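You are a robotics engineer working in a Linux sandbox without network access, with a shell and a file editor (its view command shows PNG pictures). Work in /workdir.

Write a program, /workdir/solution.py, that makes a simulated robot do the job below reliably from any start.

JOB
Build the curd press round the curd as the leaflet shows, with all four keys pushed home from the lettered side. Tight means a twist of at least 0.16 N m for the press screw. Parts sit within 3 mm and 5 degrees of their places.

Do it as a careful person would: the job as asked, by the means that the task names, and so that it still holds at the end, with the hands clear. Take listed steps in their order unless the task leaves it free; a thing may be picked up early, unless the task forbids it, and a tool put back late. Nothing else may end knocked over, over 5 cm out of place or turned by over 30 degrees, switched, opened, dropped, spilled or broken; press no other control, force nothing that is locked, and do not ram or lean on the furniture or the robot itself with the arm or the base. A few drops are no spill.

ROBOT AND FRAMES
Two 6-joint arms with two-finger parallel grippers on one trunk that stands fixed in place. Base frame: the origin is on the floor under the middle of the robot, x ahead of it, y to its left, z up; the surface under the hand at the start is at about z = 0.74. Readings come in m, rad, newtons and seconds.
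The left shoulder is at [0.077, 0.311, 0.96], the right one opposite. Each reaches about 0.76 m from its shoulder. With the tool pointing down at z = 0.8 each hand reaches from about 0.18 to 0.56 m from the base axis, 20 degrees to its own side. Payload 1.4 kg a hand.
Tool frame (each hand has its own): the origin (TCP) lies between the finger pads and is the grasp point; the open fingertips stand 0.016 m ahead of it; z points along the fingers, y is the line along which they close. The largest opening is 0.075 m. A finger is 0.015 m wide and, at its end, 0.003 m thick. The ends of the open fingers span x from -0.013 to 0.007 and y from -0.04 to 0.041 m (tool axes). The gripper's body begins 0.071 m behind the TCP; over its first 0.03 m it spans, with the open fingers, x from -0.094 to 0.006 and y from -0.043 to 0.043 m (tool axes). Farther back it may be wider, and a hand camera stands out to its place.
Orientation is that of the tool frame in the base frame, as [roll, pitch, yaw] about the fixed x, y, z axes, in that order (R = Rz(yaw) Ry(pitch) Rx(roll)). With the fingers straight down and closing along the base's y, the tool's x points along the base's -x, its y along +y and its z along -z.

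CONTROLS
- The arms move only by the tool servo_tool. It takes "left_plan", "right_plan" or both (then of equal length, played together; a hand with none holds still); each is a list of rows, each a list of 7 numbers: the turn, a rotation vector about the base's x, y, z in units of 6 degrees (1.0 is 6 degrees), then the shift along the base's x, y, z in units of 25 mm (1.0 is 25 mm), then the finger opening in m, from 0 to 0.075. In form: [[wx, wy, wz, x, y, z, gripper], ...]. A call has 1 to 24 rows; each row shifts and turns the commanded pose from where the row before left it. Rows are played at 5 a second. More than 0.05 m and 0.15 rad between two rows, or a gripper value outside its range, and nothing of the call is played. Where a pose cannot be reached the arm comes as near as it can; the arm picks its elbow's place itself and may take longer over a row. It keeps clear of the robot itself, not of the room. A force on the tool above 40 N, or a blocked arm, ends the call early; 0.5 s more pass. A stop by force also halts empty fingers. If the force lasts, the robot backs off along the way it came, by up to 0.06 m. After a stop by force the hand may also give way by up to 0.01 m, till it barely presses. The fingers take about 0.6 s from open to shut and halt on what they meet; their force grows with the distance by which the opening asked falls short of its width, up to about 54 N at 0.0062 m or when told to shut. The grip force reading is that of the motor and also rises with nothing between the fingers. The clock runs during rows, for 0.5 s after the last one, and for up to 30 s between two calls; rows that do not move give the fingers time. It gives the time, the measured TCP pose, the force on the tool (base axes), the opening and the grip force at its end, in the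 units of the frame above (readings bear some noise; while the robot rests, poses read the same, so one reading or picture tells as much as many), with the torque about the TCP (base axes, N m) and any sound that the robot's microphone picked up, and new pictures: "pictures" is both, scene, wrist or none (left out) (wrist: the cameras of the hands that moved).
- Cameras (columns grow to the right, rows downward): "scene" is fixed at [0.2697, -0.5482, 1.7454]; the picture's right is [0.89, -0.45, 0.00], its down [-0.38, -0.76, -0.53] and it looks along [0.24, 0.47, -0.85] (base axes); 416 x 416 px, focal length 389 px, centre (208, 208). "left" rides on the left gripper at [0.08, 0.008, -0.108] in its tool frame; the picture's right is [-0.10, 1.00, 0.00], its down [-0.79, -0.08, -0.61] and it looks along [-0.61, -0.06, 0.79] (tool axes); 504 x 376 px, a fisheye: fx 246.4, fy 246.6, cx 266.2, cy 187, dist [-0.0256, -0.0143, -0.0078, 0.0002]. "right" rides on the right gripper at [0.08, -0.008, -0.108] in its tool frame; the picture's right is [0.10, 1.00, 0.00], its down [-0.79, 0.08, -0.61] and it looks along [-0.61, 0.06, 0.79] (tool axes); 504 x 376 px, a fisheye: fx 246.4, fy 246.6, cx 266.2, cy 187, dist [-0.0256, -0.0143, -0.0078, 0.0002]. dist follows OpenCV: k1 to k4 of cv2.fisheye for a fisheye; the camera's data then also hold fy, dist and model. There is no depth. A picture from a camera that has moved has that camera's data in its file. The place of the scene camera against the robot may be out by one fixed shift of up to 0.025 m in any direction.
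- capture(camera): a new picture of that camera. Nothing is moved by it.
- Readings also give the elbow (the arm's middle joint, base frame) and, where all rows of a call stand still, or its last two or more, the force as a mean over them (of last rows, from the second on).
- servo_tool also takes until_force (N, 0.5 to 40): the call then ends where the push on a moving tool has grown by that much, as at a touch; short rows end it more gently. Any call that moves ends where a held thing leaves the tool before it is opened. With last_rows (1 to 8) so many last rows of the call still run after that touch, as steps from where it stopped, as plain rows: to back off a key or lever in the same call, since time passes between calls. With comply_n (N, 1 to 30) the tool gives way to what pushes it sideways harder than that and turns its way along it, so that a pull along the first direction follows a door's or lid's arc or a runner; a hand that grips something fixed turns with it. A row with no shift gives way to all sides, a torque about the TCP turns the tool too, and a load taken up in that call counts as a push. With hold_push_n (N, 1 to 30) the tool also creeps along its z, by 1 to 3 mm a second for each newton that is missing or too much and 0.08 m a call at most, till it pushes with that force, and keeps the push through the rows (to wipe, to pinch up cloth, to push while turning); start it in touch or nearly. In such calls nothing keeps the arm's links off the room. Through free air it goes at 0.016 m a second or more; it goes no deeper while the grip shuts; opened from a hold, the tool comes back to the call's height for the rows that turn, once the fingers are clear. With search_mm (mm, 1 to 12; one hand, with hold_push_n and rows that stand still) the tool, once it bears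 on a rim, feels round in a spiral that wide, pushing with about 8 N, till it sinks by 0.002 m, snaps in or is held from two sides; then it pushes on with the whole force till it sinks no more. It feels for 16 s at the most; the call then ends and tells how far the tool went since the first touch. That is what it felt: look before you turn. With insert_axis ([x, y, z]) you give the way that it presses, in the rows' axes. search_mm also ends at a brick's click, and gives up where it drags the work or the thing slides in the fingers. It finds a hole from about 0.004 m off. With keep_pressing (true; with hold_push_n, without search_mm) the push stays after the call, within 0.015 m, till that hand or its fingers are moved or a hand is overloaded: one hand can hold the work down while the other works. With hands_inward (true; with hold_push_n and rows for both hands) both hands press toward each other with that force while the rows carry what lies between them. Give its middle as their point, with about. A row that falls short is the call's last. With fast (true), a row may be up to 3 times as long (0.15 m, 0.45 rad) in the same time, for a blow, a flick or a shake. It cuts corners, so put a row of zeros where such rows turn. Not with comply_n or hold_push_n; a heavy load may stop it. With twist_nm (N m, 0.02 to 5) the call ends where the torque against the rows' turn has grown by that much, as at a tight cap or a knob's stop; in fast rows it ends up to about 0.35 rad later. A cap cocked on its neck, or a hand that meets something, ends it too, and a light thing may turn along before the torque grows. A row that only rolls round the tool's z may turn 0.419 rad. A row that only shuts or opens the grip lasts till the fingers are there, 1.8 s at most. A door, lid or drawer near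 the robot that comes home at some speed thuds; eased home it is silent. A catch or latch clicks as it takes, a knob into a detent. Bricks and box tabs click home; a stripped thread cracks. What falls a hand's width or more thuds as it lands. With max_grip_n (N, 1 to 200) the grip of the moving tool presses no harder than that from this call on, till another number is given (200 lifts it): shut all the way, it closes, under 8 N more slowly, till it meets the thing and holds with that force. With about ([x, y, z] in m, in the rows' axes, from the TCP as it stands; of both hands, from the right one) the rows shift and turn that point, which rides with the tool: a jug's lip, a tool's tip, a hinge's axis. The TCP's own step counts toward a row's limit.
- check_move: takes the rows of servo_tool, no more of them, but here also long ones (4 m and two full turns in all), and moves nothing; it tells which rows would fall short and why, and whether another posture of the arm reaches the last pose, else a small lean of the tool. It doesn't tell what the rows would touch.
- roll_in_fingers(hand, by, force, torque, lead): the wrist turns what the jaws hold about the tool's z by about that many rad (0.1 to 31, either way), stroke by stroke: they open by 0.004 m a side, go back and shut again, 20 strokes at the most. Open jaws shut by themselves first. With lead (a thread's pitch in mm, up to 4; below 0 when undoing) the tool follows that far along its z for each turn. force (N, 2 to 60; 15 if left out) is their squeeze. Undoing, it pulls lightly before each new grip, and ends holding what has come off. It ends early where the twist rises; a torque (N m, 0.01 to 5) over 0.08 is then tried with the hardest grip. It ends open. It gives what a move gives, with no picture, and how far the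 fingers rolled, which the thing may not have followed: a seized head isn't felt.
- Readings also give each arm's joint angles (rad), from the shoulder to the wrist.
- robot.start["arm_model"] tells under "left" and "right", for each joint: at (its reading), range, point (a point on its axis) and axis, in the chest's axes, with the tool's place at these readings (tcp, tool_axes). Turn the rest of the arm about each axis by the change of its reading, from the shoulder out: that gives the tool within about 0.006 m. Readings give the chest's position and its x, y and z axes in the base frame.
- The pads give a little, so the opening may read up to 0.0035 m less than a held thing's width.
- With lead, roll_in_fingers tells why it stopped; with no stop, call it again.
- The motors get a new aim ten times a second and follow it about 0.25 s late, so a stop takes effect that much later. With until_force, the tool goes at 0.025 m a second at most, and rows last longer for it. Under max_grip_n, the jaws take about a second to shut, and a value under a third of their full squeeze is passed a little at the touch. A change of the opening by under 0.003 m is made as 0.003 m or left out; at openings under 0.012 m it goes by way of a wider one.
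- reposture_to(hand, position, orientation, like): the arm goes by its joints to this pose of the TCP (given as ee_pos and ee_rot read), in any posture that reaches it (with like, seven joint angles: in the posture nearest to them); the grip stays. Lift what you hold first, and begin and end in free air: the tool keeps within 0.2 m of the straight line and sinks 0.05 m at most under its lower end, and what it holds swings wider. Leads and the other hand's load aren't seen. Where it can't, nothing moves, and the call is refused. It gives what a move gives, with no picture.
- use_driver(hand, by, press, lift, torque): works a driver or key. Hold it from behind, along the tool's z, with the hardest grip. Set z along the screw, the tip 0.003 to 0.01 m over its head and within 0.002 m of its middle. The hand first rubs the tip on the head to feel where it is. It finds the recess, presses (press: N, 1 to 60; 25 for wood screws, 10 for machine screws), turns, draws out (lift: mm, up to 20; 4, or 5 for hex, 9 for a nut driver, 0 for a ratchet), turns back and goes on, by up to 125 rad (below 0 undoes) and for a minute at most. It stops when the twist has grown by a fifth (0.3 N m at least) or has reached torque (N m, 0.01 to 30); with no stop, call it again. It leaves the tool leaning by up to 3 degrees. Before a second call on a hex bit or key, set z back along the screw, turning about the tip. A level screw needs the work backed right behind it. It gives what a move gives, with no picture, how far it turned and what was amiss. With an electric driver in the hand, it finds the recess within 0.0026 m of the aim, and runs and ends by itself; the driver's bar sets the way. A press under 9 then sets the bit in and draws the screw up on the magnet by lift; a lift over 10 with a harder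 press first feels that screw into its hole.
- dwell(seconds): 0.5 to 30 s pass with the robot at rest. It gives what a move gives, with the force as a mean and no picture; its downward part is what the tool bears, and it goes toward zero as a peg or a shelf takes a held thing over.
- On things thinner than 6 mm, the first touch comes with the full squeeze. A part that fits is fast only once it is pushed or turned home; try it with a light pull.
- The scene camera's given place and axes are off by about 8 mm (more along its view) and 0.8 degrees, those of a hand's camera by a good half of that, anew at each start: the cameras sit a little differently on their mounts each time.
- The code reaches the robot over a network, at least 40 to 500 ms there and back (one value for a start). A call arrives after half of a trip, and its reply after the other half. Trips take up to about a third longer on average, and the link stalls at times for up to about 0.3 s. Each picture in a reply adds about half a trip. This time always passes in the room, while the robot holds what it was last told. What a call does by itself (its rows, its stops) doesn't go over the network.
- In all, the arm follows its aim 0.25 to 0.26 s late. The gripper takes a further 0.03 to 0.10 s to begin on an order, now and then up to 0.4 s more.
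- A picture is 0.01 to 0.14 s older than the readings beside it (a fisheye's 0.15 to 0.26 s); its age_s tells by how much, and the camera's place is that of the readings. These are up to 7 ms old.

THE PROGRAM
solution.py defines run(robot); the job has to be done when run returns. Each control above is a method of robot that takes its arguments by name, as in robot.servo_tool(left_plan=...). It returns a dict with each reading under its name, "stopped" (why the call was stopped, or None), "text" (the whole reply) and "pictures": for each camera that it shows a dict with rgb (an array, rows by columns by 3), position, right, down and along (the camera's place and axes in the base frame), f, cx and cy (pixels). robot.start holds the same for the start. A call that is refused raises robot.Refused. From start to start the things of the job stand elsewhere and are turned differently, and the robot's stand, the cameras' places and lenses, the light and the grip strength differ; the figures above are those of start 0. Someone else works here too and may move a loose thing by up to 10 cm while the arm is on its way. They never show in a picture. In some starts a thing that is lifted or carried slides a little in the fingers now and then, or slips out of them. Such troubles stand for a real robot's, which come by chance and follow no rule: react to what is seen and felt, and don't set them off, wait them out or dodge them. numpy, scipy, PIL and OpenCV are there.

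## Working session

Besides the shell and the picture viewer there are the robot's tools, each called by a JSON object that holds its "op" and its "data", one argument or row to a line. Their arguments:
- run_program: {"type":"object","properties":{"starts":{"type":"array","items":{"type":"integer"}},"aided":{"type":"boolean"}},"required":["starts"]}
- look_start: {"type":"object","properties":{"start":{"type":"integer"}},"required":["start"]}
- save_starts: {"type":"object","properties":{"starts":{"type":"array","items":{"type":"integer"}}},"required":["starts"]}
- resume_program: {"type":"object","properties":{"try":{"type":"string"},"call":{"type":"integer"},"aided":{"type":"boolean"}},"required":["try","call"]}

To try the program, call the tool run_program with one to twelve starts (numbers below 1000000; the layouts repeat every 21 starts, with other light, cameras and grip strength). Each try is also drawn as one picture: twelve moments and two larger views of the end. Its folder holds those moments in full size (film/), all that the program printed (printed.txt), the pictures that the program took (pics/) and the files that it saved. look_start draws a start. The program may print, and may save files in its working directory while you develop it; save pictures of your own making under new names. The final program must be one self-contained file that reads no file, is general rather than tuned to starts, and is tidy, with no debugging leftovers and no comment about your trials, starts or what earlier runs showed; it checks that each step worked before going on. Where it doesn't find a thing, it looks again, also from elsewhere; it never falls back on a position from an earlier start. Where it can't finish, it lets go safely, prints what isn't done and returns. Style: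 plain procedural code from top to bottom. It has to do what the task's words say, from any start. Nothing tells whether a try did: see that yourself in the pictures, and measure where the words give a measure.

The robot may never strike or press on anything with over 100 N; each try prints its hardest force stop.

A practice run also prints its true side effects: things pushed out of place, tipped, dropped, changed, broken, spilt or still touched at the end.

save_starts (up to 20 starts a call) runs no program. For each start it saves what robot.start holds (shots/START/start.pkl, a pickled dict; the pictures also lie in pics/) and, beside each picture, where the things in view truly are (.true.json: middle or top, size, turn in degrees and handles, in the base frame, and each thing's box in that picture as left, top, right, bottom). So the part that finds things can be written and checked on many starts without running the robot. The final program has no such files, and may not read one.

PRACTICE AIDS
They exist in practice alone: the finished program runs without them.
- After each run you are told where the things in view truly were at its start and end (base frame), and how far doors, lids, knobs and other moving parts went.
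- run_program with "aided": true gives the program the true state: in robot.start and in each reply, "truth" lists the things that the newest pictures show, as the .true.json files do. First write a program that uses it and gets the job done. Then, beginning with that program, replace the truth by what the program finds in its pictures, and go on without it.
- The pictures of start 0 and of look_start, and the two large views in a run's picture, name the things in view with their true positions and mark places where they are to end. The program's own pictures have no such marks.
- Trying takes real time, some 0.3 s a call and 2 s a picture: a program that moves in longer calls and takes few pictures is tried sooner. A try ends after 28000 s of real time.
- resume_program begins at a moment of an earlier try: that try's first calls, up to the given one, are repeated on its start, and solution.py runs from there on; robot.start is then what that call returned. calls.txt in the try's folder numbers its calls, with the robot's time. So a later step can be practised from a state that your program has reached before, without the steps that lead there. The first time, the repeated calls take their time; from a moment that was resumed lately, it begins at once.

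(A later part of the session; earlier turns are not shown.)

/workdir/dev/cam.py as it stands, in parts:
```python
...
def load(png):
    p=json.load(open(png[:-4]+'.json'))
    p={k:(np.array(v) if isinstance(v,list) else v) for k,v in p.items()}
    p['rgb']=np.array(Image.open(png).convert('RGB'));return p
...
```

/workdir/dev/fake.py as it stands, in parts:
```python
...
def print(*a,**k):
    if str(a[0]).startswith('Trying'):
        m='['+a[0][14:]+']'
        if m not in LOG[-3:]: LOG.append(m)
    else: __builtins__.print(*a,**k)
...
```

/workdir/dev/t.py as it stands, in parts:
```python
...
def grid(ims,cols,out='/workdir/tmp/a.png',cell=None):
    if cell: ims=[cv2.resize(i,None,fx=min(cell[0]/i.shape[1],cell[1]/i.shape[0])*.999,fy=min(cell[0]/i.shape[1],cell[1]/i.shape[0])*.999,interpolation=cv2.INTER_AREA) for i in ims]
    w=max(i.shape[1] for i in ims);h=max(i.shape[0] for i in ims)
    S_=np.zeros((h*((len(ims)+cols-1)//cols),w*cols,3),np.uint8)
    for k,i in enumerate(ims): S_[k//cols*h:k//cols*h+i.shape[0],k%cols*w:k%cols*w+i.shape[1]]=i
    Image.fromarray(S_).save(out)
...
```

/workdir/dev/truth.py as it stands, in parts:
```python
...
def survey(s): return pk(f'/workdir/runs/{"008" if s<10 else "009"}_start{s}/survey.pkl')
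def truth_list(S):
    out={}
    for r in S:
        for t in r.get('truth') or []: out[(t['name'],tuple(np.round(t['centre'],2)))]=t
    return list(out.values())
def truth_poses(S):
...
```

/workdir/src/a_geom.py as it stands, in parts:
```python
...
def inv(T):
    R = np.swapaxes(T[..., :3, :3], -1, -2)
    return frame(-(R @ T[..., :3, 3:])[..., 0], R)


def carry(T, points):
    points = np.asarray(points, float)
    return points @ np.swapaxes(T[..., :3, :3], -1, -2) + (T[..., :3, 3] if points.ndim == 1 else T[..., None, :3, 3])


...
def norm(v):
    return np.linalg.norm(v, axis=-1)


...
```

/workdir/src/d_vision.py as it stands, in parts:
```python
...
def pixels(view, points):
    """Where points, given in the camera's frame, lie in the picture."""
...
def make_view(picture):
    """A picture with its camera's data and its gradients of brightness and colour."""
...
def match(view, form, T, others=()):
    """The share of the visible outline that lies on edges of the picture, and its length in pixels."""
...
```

```bash
cd /workdir; cat dev/hook.py dev/mk.sh dev/fake.py dev/show.py dev/ck.py dev/truth.py
```

```text
# ================================================================ DEV HOOK
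import os, sys, pickle, time, types, glob, traceback, json
np.set_printoptions(precision=2, suppress=True, linewidth=200)
_m = types.ModuleType('solmod'); _m.Node = Node; Node.__module__ = 'solmod'; sys.modules['solmod'] = _m
D = SimpleNamespace(calls=0, t=0.0, log=open('log.txt', 'w', buffering=1), step=0, skip=0, t0=time.time(), start=int(os.getcwd().split('start')[-1]), notes=[])
D.cfg = json.load(open('/workdir/dev/cfg.json'))
os.makedirs('v', exist_ok=True); TRIES = D.cfg.get('tries', 10)
_STATIC = {**{('kind', n): k for n, k in KINDS.items()}, **{('form', n): k.form for n, k in KINDS.items()}}
def say(*a): print_(f'{D.calls:4d} {D.t:6.1f}', *a, file=D.log)
print_ = print
def print(*a):
    say('PRINT', *a)
    if 'not finished' in str(a[0]): print_(f'[{D.calls}]', *a)
class _P(pickle.Pickler):
    def persistent_id(self, o):
        if o is job.robot or isinstance(o, SimpleNamespace) and hasattr(o, 'slopes'): return ('none', '')
        for k, v in _STATIC.items():
            if o is v: return k
class _U(pickle.Unpickler):
    def persistent_load(self, k): return _STATIC.get(tuple(k))
def checkpoint(tag):
    say('CHECKPOINT', tag)
    with open(f'ck_{D.calls:04d}.pkl', 'wb') as f: _P(f).dump((D.t, D.calls, D.step, vars(job)))
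class _R:
    def __init__(s, r): s.r = r; s.start = r.start; s.Refused = r.Refused
    def __getattr__(s, n):
        def f(**k):
            D.calls += 1
            r = getattr(s.r, n)(**k); D.t = r.get('time', D.t); D.last = r
            if r.get('stopped'): say('STOPPED', r['stopped'])
            for line in r.get('text', '').split('\n'):
                if 'sound' in line or 'heard' in line or 'short' in line or 'note' in line: say('TEXT', line)
            if n == 'capture': D.pic = r['pictures'][k['camera']]
            return r
        return f
_begin, _survey, _install, _parts, _lettered, _follow, _track, _look, _bear, _put, _take, _plan, _find, _setf, _run, _fits = (
    begin, survey, install, parts, find_lettered_side, follow, track, look, bear, put, take, plan_move, find, set_fingers, run, fits)
def begin(robot):
    _begin(_R(robot)); job.memo = {}
    if robot.start['time'] > 0:
        best = None
        for f in sorted(glob.glob(f'/workdir/runs/*_start{D.start}/ck_*.pkl')):
            c = _U(open(f, 'rb')).load()
            if abs(c[0] - robot.start['time']) < 0.06 and np.abs(c[3]['arms'][0].q - job.arms[0].q).max() + np.abs(c[3]['arms'][1].q - job.arms[1].q).max() < 0.004: best = c
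        r = job.robot; D.t, D.calls, D.skip, state = best
        vars(job).update(state); job.robot = r; take_readings(robot.start); say('RESUMED')
def survey():
    if not D.skip: _survey()
def parts(name):
    if name not in job.memo: job.memo[name] = _parts(name)
    return job.memo[name]
def find_lettered_side():
    if D.step >= D.skip:
        _lettered(); say('LETTERED yaw', round(yaw_of(job.base.local) / DEG))
def install(thing, seats, stops=()):
    D.step += 1
    if D.step < D.skip: return
    lo, hi = D.cfg.get('steps', {}).get(str(D.start), [1, 99])
    if D.step > hi: raise Trouble('dev stop')
    if 1 < D.step < lo: return
    say('=====', D.step, thing.name); checkpoint('install'); t = D.t
    try: _install(thing, seats, stops)
    finally: D.notes.append(f'{thing.name[:2]}{D.t - t:.0f}')
def put(arm, seat):
    checkpoint('put'); D.seat = seat; _put(arm, seat)
def plan_move(thing, seats, stops=()):
    P = _plan(thing, seats, stops); T = pose_of(thing) @ P.grasp.tool[0]
    say('plan', thing.name, P.arm.name, round(P.mark, 2), 'direct' if P.seat in seats else 'staging', 'pt', carry(P.grasp.gripped[0], PAD_POINT * Z) / MM,
        'lean', round(np.arccos(-T[2, 2]) / DEG), 'skew', round(norm(gap(P.grasp.tool[0], P.grasp.gripped[0])[:3]) / DEG), 'seat', seat_pose(P.seat)[:3, 3] / MM)
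    return P
def follow(arm, path, pace=1.0):
    try: _follow(arm, path, pace)
    finally:
        e = gap(tool_at(arm, path[-1]), tool_at(arm, arm.q))
        say('move', arm.name[0], 'at', pose_of(arm)[:3, 3].round(3) * 1000, 'len', round(norm(gap(*tool_at(arm, path[[0, -1]]))[3:]) / MM), 'err', (e[3:] / MM).round(1), 'w', round(arm.width / MM, 1))
def set_fingers(arm, opening, **o):
    q = arm.q; _setf(arm, opening, **o); say('fingers', arm.name[0], round(opening / MM, 1), '->', round(arm.width / MM, 1), 'F', D.last[arm.name + '_gripper_force'], 'moved', (gap(tool_at(arm, q), pose_of(arm))[3:] / MM).round(1))
def rel(thing, seat):
    e = gap(seat_pose(seat) @ frame(seat.foot), pose_of(thing) @ frame(seat.foot)); R = pose_of(seat.on)[:3, :3].T
    return f'foot {(R @ e[3:] / MM).round(1)} rot {(R @ e[:3] / DEG).round(1)}'
def bear(arm, point, *stages):
    _bear(arm, point, *stages); seat = D.seat
    toe = pose_of(seat.on)[:3, :3].T @ (carry(pose_of(arm.held), seat.toe) - carry(seat_pose(seat), seat.toe)) / MM
    say('bear', len(stages), rel(arm.held, seat), f'toe {toe.round(1)}' * bool(point is seat.toe), 'F', (pose_of(seat.on)[:3, :3].T @ stages[-1][1]).round(1))
def fits(thing, seat):
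    r = _fits(thing, seat); say('fits', r, rel(thing, seat)); return r
def track(view, thing):
    T = inv(pose_of(view.camera)) @ pose_of(thing); f = sighting(view, thing); r = _track(view, thing)
    view.pose = pose_of(view.camera); e = gap(view.pose @ T @ frame(middle_of(thing.form)), pose_of(thing) @ frame(middle_of(thing.form)))
    D.seen.append(f'{thing.name[:6]}{"" if r else "!"} {f.score:.2f}/{f.length:.0f}/{f.strain:.0f} d{norm(e[3:]) / MM:.1f},{norm(e[:3]) / DEG:.1f}')
    return r
def draw(view, name):
    view.pose = pose_of(view.camera); im = cv2.resize(view.rgb, None, fx=2, fy=2, interpolation=cv2.INTER_CUBIC)
    for t in known_things():
        p, _, _ = outline(view, t.form, pose_of(t), in_the_way(t, view))
        for u, v in ((pixels(view, carry(inv(view.pose) @ pose_of(t), p)) + .5) * 2).astype(int):
            im[v, u] = (255, 0, 255) if t.parent in job.arms else (0, 255, 255)
    cv2.imwrite(f'v/{D.calls:04d}{name}.jpg', im[:620, :, ::-1], [cv2.IMWRITE_JPEG_QUALITY, 92, cv2.IMWRITE_JPEG_SAMPLING_FACTOR, cv2.IMWRITE_JPEG_SAMPLING_FACTOR_444])
def look(arm, *things):
    D.seen = []
    with open(f'v/{D.calls + 1:04d}.pkl', 'wb') as f: _P(f).dump((D.t, D.calls, D.step, {**vars(job), 'covariance': job.covariance.astype(np.float64)}) if D.cfg.get('states') else None)
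    r = _look(arm, *things); say('look', arm.name[0], ' | '.join(D.seen)); draw(arm.view, arm.name[0])
    if arm.held is not None: say('   in hand', (arm.held.local[:3, 3] / MM).round(1), (turn_of(arm.held.local[:3, :3] @ D.__dict__.get('R0', np.eye(3)).T) / DEG).round(1))
    return r
def take(arm, thing, grasp):
    D.R0 = inv(grasp.gripped[0])[:3, :3]; _take(arm, thing, grasp)
def find(thing, views, region, rests=None, count=6):
    r = _find(thing, views, region, rests, count); say('find', thing.name, r, round(thing.mark, 2), r and (carry(pose_of(thing), middle_of(thing.form)) / MM).round()); return r
def run(robot):
    try: _run(robot)
    except Exception:
        say(traceback.format_exc()); print_(traceback.format_exc()[-600:])
    print_(' '.join(D.notes), f'calls {D.calls} t {D.t:.0f} real {time.time() - D.t0:.0f}')
_tighten = tighten
def tighten(screw, beam):
    D.step += 1; say('=====', D.step, 'tighten'); checkpoint('tighten'); _tighten(screw, beam)
#!/bin/bash
# dev/mk.sh [final]
cd /workdir
if [ "$1" = final ]; then cat src/*.py > solution.py; else cat src/*.py dev/hook.py $1 > solution.py; fi
python3 -m py_compile solution.py && wc -l solution.py
# kinematic stand-in for the robot: checks planning and control flow, no pictures
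exec(open('/workdir/dev/study.py').read().split('H2=')[0])
class Fake:
    def __init__(s,start):
        s.start=start;s.T={h:read_pose(start,h) for h in HANDS};s.w={h:.075 for h in HANDS};s.t=0;s.calls=0;s.pics=0
    def servo_tool(s,left_plan=None,right_plan=None,**o):
        for h,p in zip(HANDS,(left_plan,right_plan)):
            for r in p or []:
                six=np.array(r[:6])*ROW_UNITS;assert norm(six[:3])<.15 and norm(six[3:])<.05
                s.T[h]=nudged(s.T[h],six);s.w[h]=r[6] if r[6]>0 else s.width;s.t+=.2
        s.t+=.8;s.calls+=1;r={'stopped':None}
        for h in HANDS:
            r[h+'_ee_pos']=s.T[h][:3,3];r[h+'_ee_rot']=Rotation.from_matrix(s.T[h][:3,:3]).as_euler('xyz');r[h+'_gripper_width']=s.w[h]
            r[h+'_contact_force']=r[h+'_ft_torque']=[0,0,0];r[h+'_joint angles']=None
        return r
JOINT_STICKING=JOINT_STICKING*1e-3;JOINT_STIFFNESS=JOINT_STIFFNESS*1e4
LOG=[]
def look(arm,*things):
    job.robot.pics+=1;return [t for t in things if t.local is not None]
def keyhole_signs(v,b): return [(1,5)]
_take=take
def take(arm,thing,grasp):
    job.robot.width=grasp.width[0];_take(arm,thing,grasp)
_plan=plan_move
def plan_move(thing,seats,stops=()):
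    t0=time.time();P=_plan(thing,seats,stops)
    if thing.parent not in job.arms: LOG.append(f"{thing.name[:2]}{P.arm.name[0].upper()}{abs(P.mark):.1f}"+('' if P.seat in seats else '>'))
    return P
_bv=best_view
def best_view(arm,points,slant,screens=()):
    c,T=_bv(arm,points,slant,screens)
    if len(screens): LOG.append(f'w{c:.1f}')
    return c,T
_install=install
def install(thing,seats,stops=()):
    only=os.environ.get('ONLY')
    if only and thing.name not in only.split(','):
        attach(thing,seats[0].on,seats[0].local,np.zeros((6,6)));thing.seat=seats[0];return
    try: _install(thing,seats,stops)
    except Trouble:
        LOG.append('FAIL');attach(thing,seats[0].on,seats[0].local,np.zeros((6,6)));thing.seat=seats[0]
        for a in job.arms: a.held=None
def print(*a,**k):
    if str(a[0]).startswith('Trying'):
        m='['+a[0][14:]+']'
        if m not in LOG[-3:]: LOG.append(m)
    else: __builtins__.print(*a,**k)
def setup(s,flip=False):
    by=world(s);R=Fake(survey(s)[0]);job.robot=R;job.base=by['base'][0];job.trays.sort(key=lambda t:t.name)
    if flip: job.base.local=job.base.local@frame(R=rz(np.pi))
    for a in job.arms: a.q_seen,a.command,a.opening,a.slack=a.q,a.q,WIDE,np.zeros(6)
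    if 'pad' not in by: t=add_thing('pad',1);t.local=frame([.4,.25,.75])
    if 'screw' not in by: t=add_thing('screw',-1);t.local=frame([.39,-.35,.7615],rz(1.0)@ON_SIDE)
    return R
if __name__=='__main__':
    for s in map(int,sys.argv[1:]):
        t0=time.time();LOG.clear();R=setup(s%100,s>=100)
        build()
        print(s,' '.join(LOG),f'| {R.t:.0f}s {R.calls}c {R.pics}p cpu{time.time()-t0:.0f}',flush=True)
import cv2,numpy as np,glob,sys,os
if os.path.exists("/workdir/tmp/a.png"): os.remove("/workdir/tmp/a.png")
# show.py run cols crop(x0,y0,x1,y1|-) calls...
run,cols,crop=sys.argv[1],int(sys.argv[2]),sys.argv[3]
ims=[]
for c in sys.argv[4:]:
    r=run
    if ':' in c: r,c=c.split(':')
    f=glob.glob(f'/workdir/runs/{r}/v/{int(c):04d}?.jpg')[0];im=cv2.imread(f)
    if crop!='-':
        x0,y0,x1,y1=map(int,crop.split(','));im=im[y0:y1,x0:x1]
    im=((im/255.)**float(os.environ.get("G",1))*255).astype(np.uint8);z=float(os.environ.get("S",1));im=cv2.resize(im,None,fx=z,fy=z,interpolation=cv2.INTER_CUBIC);cv2.putText(im,f[-9:-4],(5,20),0,.7,(0,0,255),2);ims.append(im)
while len(ims)%cols: ims.append(ims[0]*0)
S=np.vstack([np.hstack(ims[i:i+cols]) for i in range(0,len(ims),cols)])
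if S.shape[1]>1500: S=cv2.resize(S,None,fx=1500/S.shape[1],fy=1500/S.shape[1],interpolation=cv2.INTER_AREA)
cv2.imwrite('/workdir/tmp/a.png',S)
exec(open('/workdir/dev/t.py').read())
import types
_m = types.ModuleType('solmod'); _m.Node = Node; sys.modules['solmod'] = _m
_STATIC = {**{('kind', n): k for n, k in KINDS.items()}, **{('form', n): k.form for n, k in KINDS.items()}}
class _U(pickle.Unpickler):
    def persistent_load(self, k): return _STATIC.get(tuple(k))
def load_state(f):
    c=_U(open(f,'rb')).load();vars(job).clear();vars(job).update(c[3]);job.covariance=job.covariance.astype(float);return c
exec(open('/workdir/dev/t.py').read())
FORMS={'press base':BASE,'drain plate':PLATE,'curd block':CURD,'grooved board':SIDE_BOARD,'end board':END_BOARD,'press follower':FOLLOWER,'thrust pad':PAD,'press upright':UPRIGHT,'long key':LONG_KEY,'short key':SHORT_KEY,'press beam':BEAM,'press screw':SCREW}
def survey(s): return pk(f'/workdir/runs/{"008" if s<10 else "009"}_start{s}/survey.pkl')
def truth_list(S):
    out={}
    for r in S:
        for t in r.get('truth') or []: out[(t['name'],tuple(np.round(t['centre'],2)))]=t
    return list(out.values())
def truth_poses(S):
    L=truth_list(S);out=[]
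    ky=[t['yaw'] for t in L if t['name']=='long key'][0]+90
    for t in L:
        n=t['name'];F=FORMS[n];a=t['yaw']*DEG;R=rz(a);mid=(F.low+F.high)/2
        if n=='press base': mid=np.array([0,0,-.0225])
        if n=='end board': R=rz(a+np.pi/2)
        if n in('long key','short key'): R=rz(a)
        if n=='press upright': R=rz(ky*DEG)@rx(np.pi/2)@rz(np.pi/2)
        if n=='thrust pad' and t['tilt']>45: R=rz(a)@rx(np.pi/2)
        if n=='press screw' and t['tilt']>45: continue
        out.append((n,frame(np.array(t['centre'])-R@mid,R),t['tilt']))
    d={n:T for n,T,_ in out}
    g=min([T for n,T,_ in out if n=='grooved board'],key=lambda T:T[0,3]);k=max([T for n,T,_ in out if n=='long key'],key=lambda T:T[1,3])
    Rl=g[:3,:3]@rz(np.pi/2);Rr=rz(ky*DEG);kc=carry(k,[0,.033,0])
    out.append(('left',frame(np.r_[(g[:3,3]-Rl@[.056,.064,0])[:2],.75],Rl),0));out.append(('right',frame(np.r_[(kc-Rr@[-.072,.114,0])[:2],.75],Rr),0))
    return out
FORMS.update(TRAYS)
def fresh(first):
    job.covariance=np.zeros((0,0));job.nodes=[];job.things=[];job.arms=[add_arm(h) for h in HANDS];take_readings(first)
    for a in job.arms: a.q_seen=a.q
```

```bash
cd /workdir; grep -h "TEXT\|STOPPED" runs/014_start*/log.txt | cut -c1-330 | awk '{k=$3 $4 $5 $6 $7 $8 $9; if (c[k]++<2) print}' | head -30; python3 - <<'E'
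import json,glob
f=glob.glob('/workdir/shots/0/pics/*scene*.true.json')[0];d=json.load(open(f));print(str(d)[:1500])
E
cat dev/t.py; cat dev/study.py | head -30
```

```text
  23   65.4 STOPPED stopped in row 6 (left hand): the held thing left the tool; the commanded pose is now the measured one
  88  195.7 TEXT right hand out of reach, approached as far as the arm can: row 4 (row 4: the arm would meet the robot's body; short by 0.003 m and 0.017 rad)
 114  246.9 TEXT right hand out of reach, approached as far as the arm can: row 3 (row 3: the arm would meet the robot's body; short by 0.003 m and 0.017 rad)
 209  444.1 STOPPED stopped in row 20 (right hand): the held thing left the tool; the commanded pose is now the measured one
 209  444.1 TEXT heard: thud
 116  232.3 TEXT left hand out of reach, approached as far as the arm can: row 10 (row 10: the arm would meet the other arm; short by 0.008 m and 0.017 rad)
 117  235.9 TEXT left hand out of reach, approached as far as the arm can: row 11 (row 11: joint 4 at its end (1 is at the shoulder); short by 0.021 m and 0.052 rad)
{'time_s': 0.0, 'things': [{'name': 'press base', 'centre': [0.459, -0.004, 0.762], 'size': [0.27, 0.13, 0.045], 'yaw': -20.0, 'tilt': 0, 'foot_top_z': [0.74, 0.785], 'box': [159, 191, 232, 241]}, {'name': 'drain plate', 'centre': [0.423, 0.424, 0.755], 'size': [0.088, 0.057, 0.011], 'yaw': -87.0, 'tilt': 0, 'foot_top_z': [0.75, 0.761], 'box': [108, 114, 134, 139]}, {'name': 'curd block', 'centre': [0.325, 0.465, 0.77], 'size': [0.084, 0.054, 0.04], 'yaw': 42.0, 'tilt': 0, 'foot_top_z': [0.75, 0.79], 'box': [74, 111, 102, 138]}, {'name': 'grooved board', 'centre': [0.546, 0.411, 0.787], 'size': [0.14, 0.014, 0.074], 'yaw': -87.0, 'tilt': 0, 'foot_top_z': [0.75, 0.824], 'box': [143, 89, 166, 131]}, {'name':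 'end board', 'centre': [0.554, 0.256, 0.781], 'size': [0.07, 0.01, 0.062], 'yaw': -87.0, 'tilt': 0, 'foot_top_z': [0.75, 0.812], 'box': [169, 128, 182, 155]}, {'name': 'press upright', 'centre': [0.484, -0.261, 0.763], 'size': [0.026, 0.026, 0.178], 'yaw': 99.0, 'tilt': 90, 'foot_top_z': [0.75, 0.776], 'box': [216, 258, 248, 324]}, {'name': 'grooved board', 'centre': [0.491, 0.408, 0.787], 'size': [0.14, 0.014, 0.074], 'yaw': -87.0, 'tilt': 0, 'foot_top_z': [0.75, 0.824], 'box': [128, 94, 152, 137]}, {'name': 'end board', 'centre': [0.5, 0.253, 0.781], 'size': [0.07, 0.01, 0.062], 'yaw': -87.0, 'tilt': 0, 'foot_top_z': [0.75, 0.812], 'box': [153, 134, 162, 148]}, {'name': 'press upright', 'centre': [0.433, -0.254, 0.763], 'size': [0.026, 0.026, 0.178], 'yaw': 99.0, 'tilt': 
import os;os.environ["OPENBLAS_NUM_THREADS"]="1"
import glob,pickle,json,sys,os,time
from PIL import Image
for _f in sorted(glob.glob('/workdir/src/*.py')): exec(compile(open(_f).read(),_f,'exec'))
np.set_printoptions(precision=3,suppress=True,linewidth=200)
def pk(f): return pickle.load(open(f,'rb'))
def overlay(view,items,s=2,crop=None,others=True):
    im=cv2.resize(view.rgb,None,fx=s,fy=s,interpolation=cv2.INTER_CUBIC)
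    cols=[(0,255,255),(255,0,255),(255,255,0),(0,255,0),(255,0,0),(80,80,255)]
    for k,(form,T) in enumerate(items):
        p,t,w=outline(view,form,T,[it for j,it in enumerate(items) if j!=k] if others else ())
        for u,v in (pixels(view,carry(inv(view.pose)@T,p))+.5)*s:
            if 0<=int(v)<im.shape[0] and 0<=int(u)<im.shape[1]:
                im[int(v):int(v)+(2 if s>3 else 1),int(u):int(u)+(2 if s>3 else 1)]=cols[k%6]
    if crop is not None: im=im[max(0,int(crop[1]*s)):int(crop[3]*s),max(0,int(crop[0]*s)):int(crop[2]*s)]
    return im
def around(view,form,T,pad=12):
    c=np.array(list(itertools.product(*zip(form.low,form.high))))
    uv=pixels(view,carry(inv(view.pose)@T,np.vstack([c,form.points])));return [*(uv.min(0)-pad),*(uv.max(0)+pad)]
def grid(ims,cols,out='/workdir/tmp/a.png',cell=None):
    if cell: ims=[cv2.resize(i,None,fx=min(cell[0]/i.shape[1],cell[1]/i.shape[0])*.999,fy=min(cell[0]/i.shape[1],cell[1]/i.shape[0])*.999,interpolation=cv2.INTER_AREA) for i in ims]
    w=max(i.shape[1] for i in ims);h=max(i.shape[0] for i in ims)
    S_=np.zeros((h*((len(ims)+cols-1)//cols),w*cols,3),np.uint8)
    for k,i in enumerate(ims): S_[k//cols*h:k//cols*h+i.shape[0],k%cols*w:k%cols*w+i.shape[1]]=i
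    Image.fromarray(S_).save(out)
def face(view,T,o,a,b,w,h,s=.2):
    U,V=np.meshgrid(np.arange(int(w/s))+.5,np.arange(int(h/s))+.5)
    P=(np.array(o)+U[...,None]*s*np.array(a)+V[...,None]*s*np.array(b))*MM
    return cv2.remap(view.rgb,pixels(view,carry(inv(view.pose)@T,P)).astype(np.float32),None,cv2.INTER_CUBIC)
def read_pose(r,h): return frame(r[h+'_ee_pos'],Rotation.from_euler('xyz',r[h+'_ee_rot']).as_matrix())
def measure(make,par,sig,obs,blurs=(1.5,1.2,1,.8,.7,.7),K=None):
    """obs: list of [view,T,others]; refines par (dict) and poses"""
    names=list(sig);par={k:x+.0137*(i+1) for i,(k,x) in enumerate(par.items())};p0=dict(par);K=firmness(3,10) if K is None else K
    for blur in blurs:
        F=make(**par);D=[]
        for n in names:
            G=make(**{**par,n:par[n]+.004})
            if G.points.shape!=F.points.shape: G=make(**{**par,n:par[n]-.004});D.append(-(G.points-F.points)/.004)
            else: D.append((G.points-F.points)/.004)
        from scipy.spatial import cKDTree
        tree=cKDTree(F.points)
        H=np.diag([sig[n]**-2. for n in names]);g=-H@np.array([par[n]-p0[n] for n in names]);back=[]
        for o in obs:
            v,T,oth=o
            P,Tn,W=outline(v,F,T,oth);dd,I=tree.query(P);uv,nn,l=drawn(v,T,P,Tn)
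            off,m=edge_peaks(v,uv,nn,int(np.ceil(2.5*blur)));sh=m*np.exp(-off**2/2/blur**2);sh/=sh.sum(1,keepdims=True)+.15
            w=W*np.minimum(l,4)/8/.25
            J=jacobian(v,T,P,nn);A=np.column_stack([(J[:,3:]*(d[I]@T[:3,:3].T)).sum(1) for d in D])
            ws=w*sh.sum(1);wr=w*(sh*off).sum(1)
            Hjj=K+J.T@(J*ws[:,None]);Hja=J.T@(A*ws[:,None]);gj=J.T@wr
            S1=np.linalg.solve(Hjj,Hja);s2=np.linalg.solve(Hjj,gj)
            H=H+A.T@(A*ws[:,None])-Hja.T@S1;g=g+A.T@wr-Hja.T@s2;back.append((S1,s2))
        d=np.linalg.solve(H,g)
        for n,x in zip(names,d): par[n]+=x
        for o,(S1,s2) in zip(obs,back): o[1]=nudged(o[1],s2-S1@d)
    sd=np.sqrt(np.diag(np.linalg.inv(H)))
    print({n:(round(float(par[n]),2),round(float(x),2)) for n,x in zip(names,sd)})
    return par
if os.path.exists('/workdir/tmp/a.png'): os.remove('/workdir/tmp/a.png')
exec(open('/workdir/dev/det.py').read().split('def detect_all')[0])
def world(s):
    S=survey(s);fresh(S[0]);job.trays=[];by={}
    for n,T,tilt in truth_poses(S):
        t=add_thing(NAME[n]);t.local=T;t.tilt=tilt;by.setdefault(t.name,[]).append(t)
        if 'tray' in t.name: job.trays.append(t)
    for t in job.things:
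        if t.name in('curd','plate','follower','beam') and t.tilt>2: t.local=settled(t,t.local)[0]
        if 'key' in t.name: t.local=frame(carry(t.local,middle_of(t.form)),job.trays[1].local[:3,:3]@rz(-np.pi/2))@frame(-middle_of(t.form))
    return by
H2=[rz(0),rz(np.pi)];H4=[rz(k*np.pi/2) for k in range(4)];K4=[ry(k*np.pi/2) for k in range(4)]
def steps(by):
    o=lambda n:sorted(by[n],key=lambda t:t.local[0,3]) if n in by else []
    L=[(by['plate'][0],[((0,0,-3),R) for R in H2],-Z,3),(by['curd'][0],[((0,0,8),R) for R in H2],-Z,5)]
    L+=[(o('side board')[0],[((0,-37.4,-12),H2[0])],-Z,12),(o('side board')[1],[((0,37.4,-12),H2[1])],-Z,12)]
    L+=[(t,[((50*s,0,0),R) for R in H2],-Z,62) for t,s in zip(o('end board'),(1,-1))]
    L+=[(by['follower'][0],[((0,0,48),R) for R in H2],-Z,14)]
    L+=[(t,[((0,0,71),rz(a)) for a in np.arange(0,6.28,np.pi/2)],-Z,8) for t in o('pad')]
    L+=[(t,[((100*s,0,-32),R) for R in H2],-Z,32) for t,s in zip(o('upright'),(1,-1))]
    for t,s in zip(o('long key'),(1,-1)):
        L+=[(t,[((100*s,-65-30,-18.7),R) for R in K4],Y,58),(t,[((100*s,-65,-18.7),R) for R in K4],Y,15)]
    L+=[(by['beam'][0],[((0,0,100.5),R) for R in H2],-Z,46)]
    L+=[(t,[((100*s,-20,127.5),R) for R in K4],Y,31) for t,s in zip(o('short key'),(1,-1))]
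    return L
def trial(s,x,y,yaw,only=None,verbose=False):
    by=world(s);base=by['base'][0];out=[]
    for dy in sorted(np.arange(-.1,.1,.005),key=abs):
        B=frame([x,y+dy,.785],rz(yaw*DEG))
        if clearance(carry(B,BASE.points[::5])[None]+.005*Z,0,[(t.form,t.local) for t in job.things if t is not base],.03)[0]>.0049 and clearance(carry(B,BASE.points[::5])[None]+.02*Z,0,[(t.form,shifted(t.local,.015*Z)) for t in job.things if t is not base],.03)[0]>.015: break
    base.local=B;out.append(f'y{B[1,3]:.3f}')
```

```bash
cd /workdir; grep -n "side board" runs/014_start0/log.txt | head -3; awk '/===== 4/,0' runs/014_start0/log.txt | grep -v "in hand" | cut -c1-200 | head -70
```

```text
244: 176  350.7 ===== 4 side board
246: 176  350.7 plan side board left -0.18 direct pt [ 0.  0. 72.] lean 12 skew 0 seat [412.89 -38.59 773.18]
257: 185  367.8 plan side board left -0.01 direct pt [-0.25 -0.2  72.35] lean 12 skew 0 seat [412.94 -38.67 773.17]
 176  350.7 ===== 4 side board
 176  350.7 CHECKPOINT install
 176  350.7 plan side board left -0.18 direct pt [ 0.  0. 72.] lean 12 skew 0 seat [412.89 -38.59 773.18]
 177  357.5 move l at [474. 426. 876.] len 430 err [ 0.2  0.5 -0.5] w 23.5
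 178  357.5 look l side b 0.76/511/1 d0.6,0.2
 179  360.2 move l at [474. 420. 852.] len 27 err [-0.6 -0.   1.8] w 23.5
 180  360.2 look l side b 0.73/569/6 d1.3,0.3
 181  363.0 move l at [476. 416. 834.] len 20 err [1.1 0.  1.1] w 23.5
 182  364.7 move l at [475. 416. 833.] len 2 err [ 0.3 -0.3  0.2] w 23.5
 183  366.0 fingers l 0.0 -> 13.3 F 53.2 moved [ 0.1 -0.  -0. ]
 184  367.8 move l at [475. 416. 855.] len 25 err [-0.3 -0.1 -2.6] w 13.3
 185  367.8 look l side b 0.81/618/1 d0.8,0.5
 185  367.8 plan side board left -0.01 direct pt [-0.25 -0.2  72.35] lean 12 skew 0 seat [412.94 -38.67 773.17]
 185  367.8 CHECKPOINT put
 186  374.5 move l at [412. -36. 887.] len 457 err [ 0.2 -0.6  2.3] w 13.3
 187  377.4 move r at [ 461. -163.  834.] len 84 err [1.5 0.6 0.7] w 75.1
 188  377.4 look l base 0.90/687/0 d0.2,0.1 | curd 0.84/179/5 d0.7,0.4 | plate 0.89/88/8 d0.6,0.1 | side b 0.75/507/2 d0.3,0.4
 189  377.4 look r base 0.74/1030/2 d0.9,0.2 | curd! 0.00/0/0 d0.0,0.0 | plate! 0.31/30/3 d0.0,0.0 | side b 0.86/592/5 d0.9,0.2
 190  381.4 move l at [411. -34. 873.] len 12 err [-1.   1.1 -0.6] w 13.3
 191  383.1 move l at [411. -35. 873.] len 2 err [-1.1  0.1 -0.6] w 13.3
 192  384.8 move l at [412. -36. 874.] len 1 err [ 0.4 -0.   0.7] w 13.3
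 193  384.8 look l base 0.89/612/10 d1.5,0.1 | curd 0.89/265/1 d0.0,0.2 | plate 0.85/102/7 d0.4,0.0 | side b 0.81/624/0 d0.1,0.0
 194  384.8 look r base 0.79/862/2 d0.2,0.1 | curd! 0.00/0/0 d0.0,0.0 | plate! 0.00/0/0 d0.0,0.0 | side b 0.82/585/4 d0.3,0.2
 195  388.9 bear 1 foot [ 2.5 -1.5 13.5] rot [-4. -2. -0.] toe [ 2.6 -1.6 10.6] F [ 0.  0. -1.]
 196  391.3 bear 1 foot [-14.5   5.7  13.6] rot [-3.3  0.5 -0.5] toe [-14.4   6.3  13.8] F [-3.   3.  -1.3]
 197  393.0 bear 1 foot [-16.4   2.   14.9] rot [-3.8  0.6 -0.6]  F [0. 0. 0.]
 198  393.0 look l base 0.90/613/0 d0.2,0.0 | curd 0.84/163/32 d1.2,0.1 | plate 0.88/86/10 d0.5,0.0 | side b 0.75/543/1 d0.3,0.2
 199  393.0 look r base 0.81/868/3 d0.3,0.0 | curd! 0.00/0/0 d0.0,0.0 | plate! 0.00/0/0 d0.0,0.0 | side b 0.82/548/10 d0.6,0.4
 199  393.0 fits False foot [-16.    1.7  15. ] rot [-3.6  0.8 -0.5]
 200  396.9 move l at [411. -38. 875.] len 18 err [-0.3  0.1 -2. ] w 13.3
 200  396.9 PRINT Trying again: the side board did not go home
 200  396.9 plan side board left -0.06 direct pt [ 0.01 -0.22 71.65] lean 12 skew 0 seat [412.57 -38.36 773.18]
 200  396.9 CHECKPOINT put
 201  400.4 move r at [ 291. -449. 1001.] len 373 err [1.4 0.6 0.6] w 75.1
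 202  402.1 move l at [413. -34. 885.] len 10 err [0.7 1.1 0.7] w 13.3
 203  405.8 move r at [ 457. -161.  830.] len 374 err [-2.4  0.2 -1.5] w 75.1
 204  405.8 look l base 0.87/623/4 d0.9,0.1 | curd 0.88/271/20 d0.8,0.2 | plate 0.81/99/2 d0.2,0.0 | side b 0.81/624/1 d0.1,0.1
 205  405.8 look r base 0.74/1037/2 d0.4,0.1 | curd! 0.00/0/0 d0.0,0.0 | plate! 0.40/6/0 d0.0,0.0 | side b 0.86/606/3 d0.4,0.1
 206  409.3 move l at [411. -36. 874.] len 11 err [-1.2 -0.7  1.3] w 13.3
 207  411.0 move l at [413. -35. 874.] len 2 err [0.9 0.7 0.5] w 13.3
 208  412.7 move l at [411. -37. 873.] len 1 err [-0.7 -1.4  0.3] w 13.3
 209  414.4 move l at [413. -35. 874.] len 2 err [1.4 0.7 0.6] w 13.3
 210  414.4 look l base 0.86/632/2 d0.6,0.1 | curd 0.87/270/14 d0.6,0.1 | plate 0.80/111/3 d0.2,0.0 | side b 0.84/627/0 d0.0,0.0
 211  414.4 look r base 0.79/881/2 d0.2,0.0 | curd! 0.00/0/0 d0.0,0.0 | plate! 0.00/0/0 d0.0,0.0 | side b 0.84/594/5 d0.3,0.1
 212  417.9 move l at [412. -36. 873.] len 2 err [ 0.3 -0.4  0.2] w 13.3
 213  417.9 look l base 0.78/715/13 d1.4,0.2 | curd 0.88/268/5 d0.3,0.1 | plate 0.79/112/4 d0.2,0.0 | side b 0.83/626/1 d0.1,0.1
 214  417.9 look r base 0.80/877/2 d0.1,0.0 | curd! 0.00/0/0 d0.0,0.0 | plate! 0.00/0/0 d0.0,0.0 | side b 0.84/591/5 d0.3,0.1
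 215  421.5 move l at [412. -36. 873.] len 1 err [-0.  -0.5 -0.2] w 13.3
 216  421.5 look l base 0.79/708/7 d0.9,0.1 | curd 0.87/270/4 d0.3,0.1 | plate 0.76/116/4 d0.2,0.0 | side b 0.84/626/0 d0.1,0.1
 217  421.5 look r base 0.80/875/3 d0.1,0.0 | curd! 0.00/0/0 d0.0,0.0 | plate! 0.00/0/0 d0.0,0.0 | side b 0.84/592/3 d0.2,0.1
 218  425.5 bear 1 foot [1.  0.2 8.4] rot [-3.4 -1.7 -0.2] toe [1.1 0.4 6. ] F [ 0. -0. -1.]
 219  427.9 bear 1 foot [-2.4  4.8  8.3] rot [-3.3 -1.5 -0.1] toe [-2.4  4.8  6. ] F [-3.   3.  -1.3]
 220  429.6 bear 1 foot [ 0.2  0.4 10.7] rot [-3.8 -2.2 -0. ]  F [0. 0. 0.]
 221  429.6 look l base 0.90/540/1 d0.3,0.0 | curd 0.89/250/5 d0.4,0.1 | plate 0.90/94/6 d0.3,0.0 | side b 0.84/486/0 d0.4,0.2
 222  429.6 look r base 0.71/840/1 d0.3,0.0 | curd! 0.00/0/0 d0.0,0.0 | plate! 0.00/0/0 d0.0,0.0 | side b 0.81/457/4 d0.4,0.4
 222  429.6 fits False foot [ 0.2  0.3 10.7] rot [-4.  -2.3  0.1]
 223  433.5 move l at [410. -38. 877.] len 13 err [-0.7  0.9  0.2] w 13.3
 223  433.5 PRINT Trying again: the side board did not go home
 223  433.5 plan side board left -0.06 direct pt [ 0.33 -0.34 71.49] lean 12 skew 0 seat [412.62 -38.33 773.18]
 223  433.5 CHECKPOINT put
 224  437.1 move r at [ 292. -451. 1001.] len 376 err [ 2.  -1.4  0.8] w 75.1
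 225  438.7 move l at [412. -35. 884.] len 9 err [-0.2  0.4  0.2] w 13.3
 226  442.4 move r at [ 459. -160.  831.] len 376 err [0.2 0.8 0.3] w 75.1
 227  442.4 look l base 0.86/545/9 d1.7,0.3 | curd 0.88/275/5 d0.4,0.0 | plate 0.47/187/3 d0.2,0.0 | side b 0.78/623/1 d0.3,0.2
 228  442.4 look r base 0.74/1024/4 d0.6,0.1 | curd! 0.00/0/0 d0.0,0.0 | plate! 0.00/0/0 d0.0,0.0 | side b 0.86/606/2 d0.6,0.1
 229  446.1 move l at [413. -35. 874.] len 11 err [0.6 0.4 1.1] w 13.3
 230  446.1 look l base 0.79/708/2 d0.4,0.1 | curd 0.88/268/4 d0.3,0.1 | plate 0.76/114/2 d0.1,0.0 | side b 0.84/623/0 d0.1,0.1
 231  446.1 look r base 0.80/875/3 d0.2,0.0 | curd! 0.00/0/0 d0.0,0.0 | plate! 0.00/0/0 d0.0,0.0 | side b 0.84/593/2 d0.2,0.1
 232  450.4 bear 1 foot [ 2.8  0.2 10.5] rot [-3.6 -1.7  0. ] toe [2.8 0.2 8. ] F [ 0. -0. -1.]
 233  452.9 bear 1 foot [-4.1  3.4  9.9] rot [-3.6 -1.5 -0.1] toe [-4.1  3.4  7.6] F [-3.   3.  -1.3]
```

```bash
cd /workdir; python3 - <<'E'
import re,glob,numpy as np
A=[];F=[]
for f in glob.glob('runs/01[34]_start*/log.txt'):
    prev=None
    for l in open(f):
        m=re.match(r'\s*(\d+)\s+\S+ move (\w) at .* len (\d+) err \[(.*?)\]',l)
        if m:
            c,h,n,e=int(m[1]),m[2],int(m[3]),np.array(m[4].split(),float)
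            if prev and prev[0]==c-1 and prev[1]==h and n<=4 and np.abs(e).max()<6: A.append(np.r_[prev[3],e,prev[2]])
            if 8<n<35 and np.abs(e).max()<8: F.append(e)
            prev=(c,h,n,e)
A=np.array(A);print(len(A))
for name,s in (('first',A[:,6]>4),('later',A[:,6]<=4)):
    a=A[s];print(name,len(a),'slope',[(a[:,i]@a[:,3+i]/(a[:,i]@a[:,i])).round(2) for i in range(3)],'rms prev',a[:,:3].std(0).round(2),'rms new',a[:,3:6].std(0).round(2),'mean new',a[:,3:6].mean(0).round(2))
F=np.array(F);print(len(F),F.mean(0).round(2),F.std(0).round(2))
E
cat dev/exp5.py; sed -n 1,60p dev/x12.py
```

```text
133
first 51 slope [np.float64(0.14), np.float64(0.07), np.float64(0.32)] rms prev [1.13 0.81 1.44] rms new [0.99 0.82 1.08] mean new [ 0.08 -0.    0.12]
later 82 slope [np.float64(0.34), np.float64(-0.18), np.float64(0.32)] rms prev [1.2  0.9  1.22] rms new [1.01 0.75 0.95] mean new [0.26 0.11 0.09]
173 [-0.02 -0.01  0.36] [1.45 0.88 1.71]
def run(robot):
    begin(robot); s=D.start; out=[]; rng=np.random.default_rng(s)
    def rec(tag,arm,pic=False,**more):
        r={k:v for k,v in D.last.items() if k not in('pictures','truth')}
        d=dict(tag=tag,cmd=arm.command,q=arm.q,r=r,**more)
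        if pic:
            d['pic']=job.robot.capture(camera=arm.name)['pictures'][arm.name]
        out.append(d)
    if s==3:
        for arm in job.arms: travel(arm,rest_pose(arm),insist=False)
        for n in range(900):
            arm=job.arms[n%2];oth=other_arm(arm)
            for _ in range(3000):
                if n<600: T=frame(rng.uniform([.2,-.3,.76],[.42,.3,.98]),aim(rng.uniform(-180,180),rng.uniform(0,65),rng.uniform(-180,180)))
                else: T=frame(rng.uniform([.2,-.5,.76],[.5,.5,1.1]),aim(rng.uniform(-180,180),rng.uniform(0,65),rng.uniform(-180,180)))
                q=posture(arm,T)
                if leeway(q)<.02: continue
                a=arm_room(arm,q[None],WIDE,[(TRUNK,np.eye(4))],floor=0)[0];b=arm_room(arm,q[None],WIDE,arm_solids(oth,oth.q,WIDE),floor=0)[0]
                if n<600 and -.015<a<.0299 and b>.0299 or n>=600 and -.02<b<.0299 and a>.0299 or n%7==0 and min(a,b)>.0299: break
            path=np.linspace(arm.command,q,7);C=chain(arm.side,path)[2]
            rows=[[*map(float,x/ROW_UNITS),.075] for x in gap(C[:-1],C[1:])]
            try: text=robot.check_move(**{arm.name+'_plan':rows})['text']
            except robot.Refused as e: text='REFUSED '+str(e)
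            out.append(dict(side=arm.side,q=q,oq=oth.q,a=a,b=b,text=text))
        pickle.dump(out,open('exp.pkl','wb'));return
    survey();base=job.base;arm=job.arms[s%2];table=GRASPS['base']
    marks=rate_pick(arm,table,pose_of(base),obstacles(base)).max(0);grasp=some_of(table,[marks.argmax()])
    travel(other_arm(arm),rest_pose(other_arm(arm)),insist=False)
    travel(arm,shifted(pose_of(base)@grasp.tool[0],.06*Z));look(arm,base);checkpoint('free')
    home=arm.q
    for k in range(50):
        d=home+rng.uniform(-1,1,6)*[.03,.03,.03,.05,.05,.05]
        send(arm,[(arm.command+d)/2,d,d]);rec('free',arm,True)
    take(arm,base,grasp);checkpoint('clamp');q0=arm.q;c0=arm.command
    J=joint_jacobian(arm.side,q0);rec('zero',arm,True)
    for name,w in (('x',[0,0,0,3,0,0]),('y',[0,0,0,0,3,0]),('z',[0,0,0,0,0,-7]),('rz',[0,0,.25,0,0,0])):
        for f in (.33,.67,1,.67,.33,0,-.33,-.67,-1,-.67,-.33,0,.33):
            d=q0+f*(J.T@np.array(w))/JOINT_STIFFNESS
            send(arm,[(arm.command+d)/2,d,d]);rec(name,arm,abs(f)==1,f=f)
    send(arm,[c0,c0]);set_fingers(arm,WIDE)
    pickle.dump(out,open('exp.pkl','wb'))
exec(open('/workdir/dev/ck.py').read())
np.set_printoptions(precision=1)
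for s in (0,7):
    R=pk(f'/workdir/tmp/flex{s}.pkl');side=1 if s%2==0 else -1;R=[o for o in R if o['tag']!='free'];z=R[0];J=joint_jacobian(side,z['q'])
    print('start',s)
    for o in R[1:]:
        tau=J.T@np.r_[o['M'],o['F']]
        print(o['tag'],'%5.2f'%o['f'],'dq',(o['q']-z['q'])*1e3,'dx',(J@(o['q']-z['q']))[3:]*1e3,'tau',np.round(tau*10).astype(int),('cam %s'%(gap(z['tool'],o['tool'])*1e3)) if 'tool' in o else '')
```

```bash
cd /workdir; cat > dev/y1.py <<'E'
exec(open('/workdir/dev/truth.py').read())
ims=[]
for s in range(20):
    S=survey(s);L=truth_list(S);P={n:T for n,T,_ in truth_poses(S)}
    sc=[t for t in L if t['name']=='press screw'];pd=[t for t in L if t['name']=='thrust pad']
    h=carry(P['right'],[-.0874,-.0988,0])
    print(s,[(np.round((np.array(t['centre'])-h)*1e3).astype(int).tolist(),t['tilt']) for t in sc],'pad',[(t['centre'],t['tilt'],t['yaw']) for t in pd])
    if pd and s in (0,2,3,4,6,11,12,14):
        best=[]
        for r in S[1:]:
            p=r['pictures']['left'];v=make_view(p);c=carry(inv(v.pose),pd[0]['centre']);uv=pixels(v,c)
            if 30<uv[0]<470 and 30<uv[1]<280: best.append((norm(c),uv,v))
        for d,uv,v in sorted(best,key=lambda b:b[0])[:2]:
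            u,w=uv.astype(int);ims.append(cv2.resize(v.rgb[max(0,w-35):w+35,max(0,u-35):u+35],(280,280),interpolation=cv2.INTER_CUBIC))
grid(ims,5)
E
python3 dev/y1.py; ls start0/pics shots/0/pics; grep -ho "base[! ]* 0\.[0-9]*/[0-9]*" runs/014_start[4567]/log.txt | awk '{split($2,a,"/"); b=int(a[1]*10); c[b]++; l[b]+=a[2]} END{for(k in c) print k,c[k],l[k]/c[k]}' | sort -n
```

```text
0 [] pad [([0.352, 0.25, 0.759], 0, -32.0)]
1 [] pad [([0.642, 0.296, 0.749], 0, 61.0)]
2 [([112, -17, 12], 90)] pad [([0.634, 0.106, 0.749], 0, 20.0)]
3 [] pad [([0.65, 0.291, 0.749], 90, -91.0)]
4 [] pad [([0.398, 0.168, 0.759], 0, -49.0)]
5 [] pad [([0.369, 0.15, 0.759], 0, 73.0)]
6 [([-14, -14, 32], 0)] pad [([0.641, 0.167, 0.749], 90, 90.0)]
7 [] pad [([0.582, 0.304, 0.749], 0, 137.0)]
8 [] pad [([0.368, 0.202, 0.759], 0, -3.0)]
9 [] pad [([0.505, 0.328, 0.759], 0, -175.0)]
10 [] pad [([0.394, 0.174, 0.759], 0, -148.0)]
11 [([2, 0, 32], 0)] pad [([0.641, 0.271, 0.749], 90, 92.0)]
12 [] pad [([0.566, 0.193, 0.749], 90, 85.0)]
13 [] pad [([0.328, 0.211, 0.759], 0, -152.0)]
14 [] pad [([0.631, 0.353, 0.749], 90, 101.0)]
15 [] pad [([0.384, 0.297, 0.759], 0, -106.0)]
16 [] pad [([0.412, 0.172, 0.759], 0, -167.0)]
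17 [] pad [([0.402, 0.108, 0.759], 0, -8.0)]
18 [] pad [([0.52, 0.255, 0.759], 0, -10.0)]
19 [] pad [([0.309, 0.14, 0.759], 0, -77.0)]
shots/0/pics:
000_left.json
000_left.png
000_left.true.json
000_right.json
000_right.png
000_right.true.json
000_scene.json
000_scene.png
000_scene.true.json

start0/pics:
000_left.json
000_left.png
000_right.json
000_right.png
000_scene.json
000_scene.png
1 5 1586
2 3 670
3 5 834.6
4 6 585
5 7 224
6 7 162.429
7 65 837.815
8 72 1031.88
9 5 294.8
```

View /workdir/tmp/a.png

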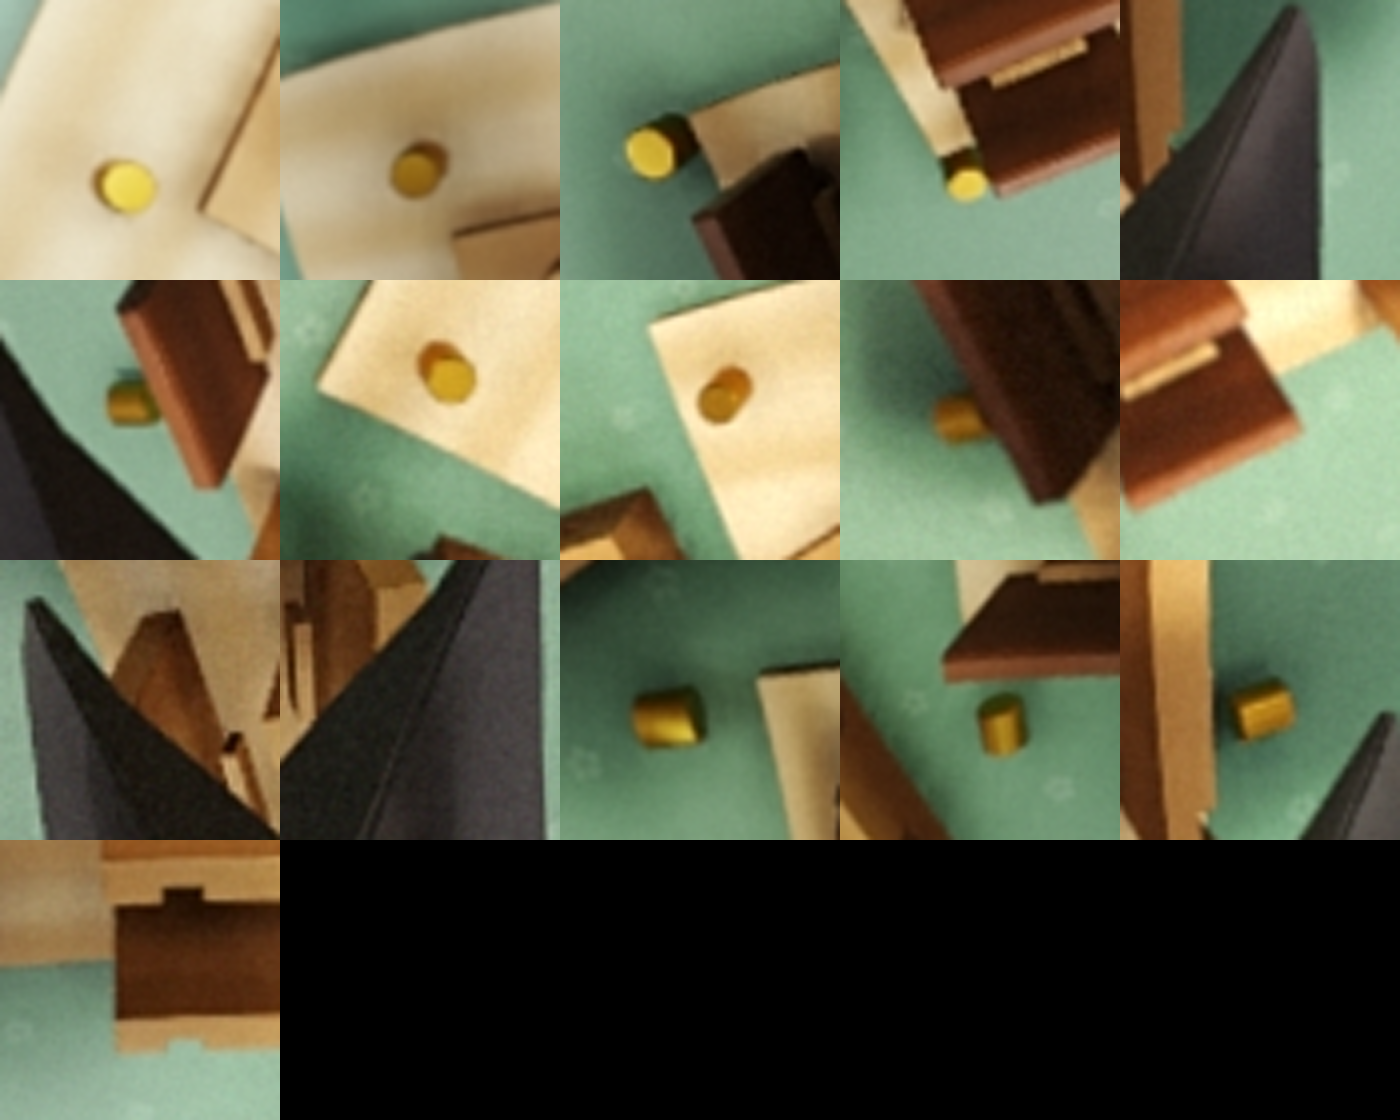

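```bash
cd /workdir; cat > dev/y2.py <<'E'
exec(open('/workdir/dev/truth.py').read())
ims=[]
for s in (6,11,2):
    S=survey(s);L=truth_list(S)
    sc=[t for t in L if t['name']=='press screw'];best=[]
    for r in S[1:]:
        p=r['pictures']['right'];v=make_view(p);c=carry(inv(v.pose),sc[0]['centre']);uv=pixels(v,c)
        if 50<uv[0]<450 and 50<uv[1]<300: best.append((norm(c),uv,v))
    for d,uv,v in sorted(best,key=lambda b:b[0])[:3]:
        u,w=uv.astype(int);ims.append(cv2.resize(v.rgb[max(0,w-50):w+50,max(0,u-50):u+50],(300,300),interpolation=cv2.INTER_CUBIC))
grid(ims,5)
E
python3 dev/y2.py; grep -h "find screw\|find pad" runs/01[34]_*/log.txt
```

```text
  12   18.8 find pad False 0.0 False
  12   18.8 find screw True 0.66 [ 424. -411.  758.]
  12   15.7 find pad False 0.0 False
  12   15.7 find screw True 0.49 [ 392. -355.  759.]
  12   15.0 find pad False 0.0 False
  12   15.0 find screw True 0.52 [ 510. -508.  759.]
  12   18.2 find pad True 0.72 [654. 277. 749.]
  12   18.2 find screw True 0.61 [ 337. -410.  760.]
  12   16.3 find pad True 0.7 [396. 167. 760.]
  12   16.3 find screw True 0.57 [ 386. -416.  757.]
  12   15.6 find pad True 0.68 [368. 153. 759.]
  12   15.6 find screw True 0.62 [ 391. -434.  763.]
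  12   18.1 find pad True 0.65 [637. 184. 749.]
  12   18.1 find screw True 0.65 [ 394. -497.  778.]
  12   15.7 find pad True 0.45 [583. 296. 750.]
  12   15.7 find screw True 0.57 [ 377. -398.  759.]
```

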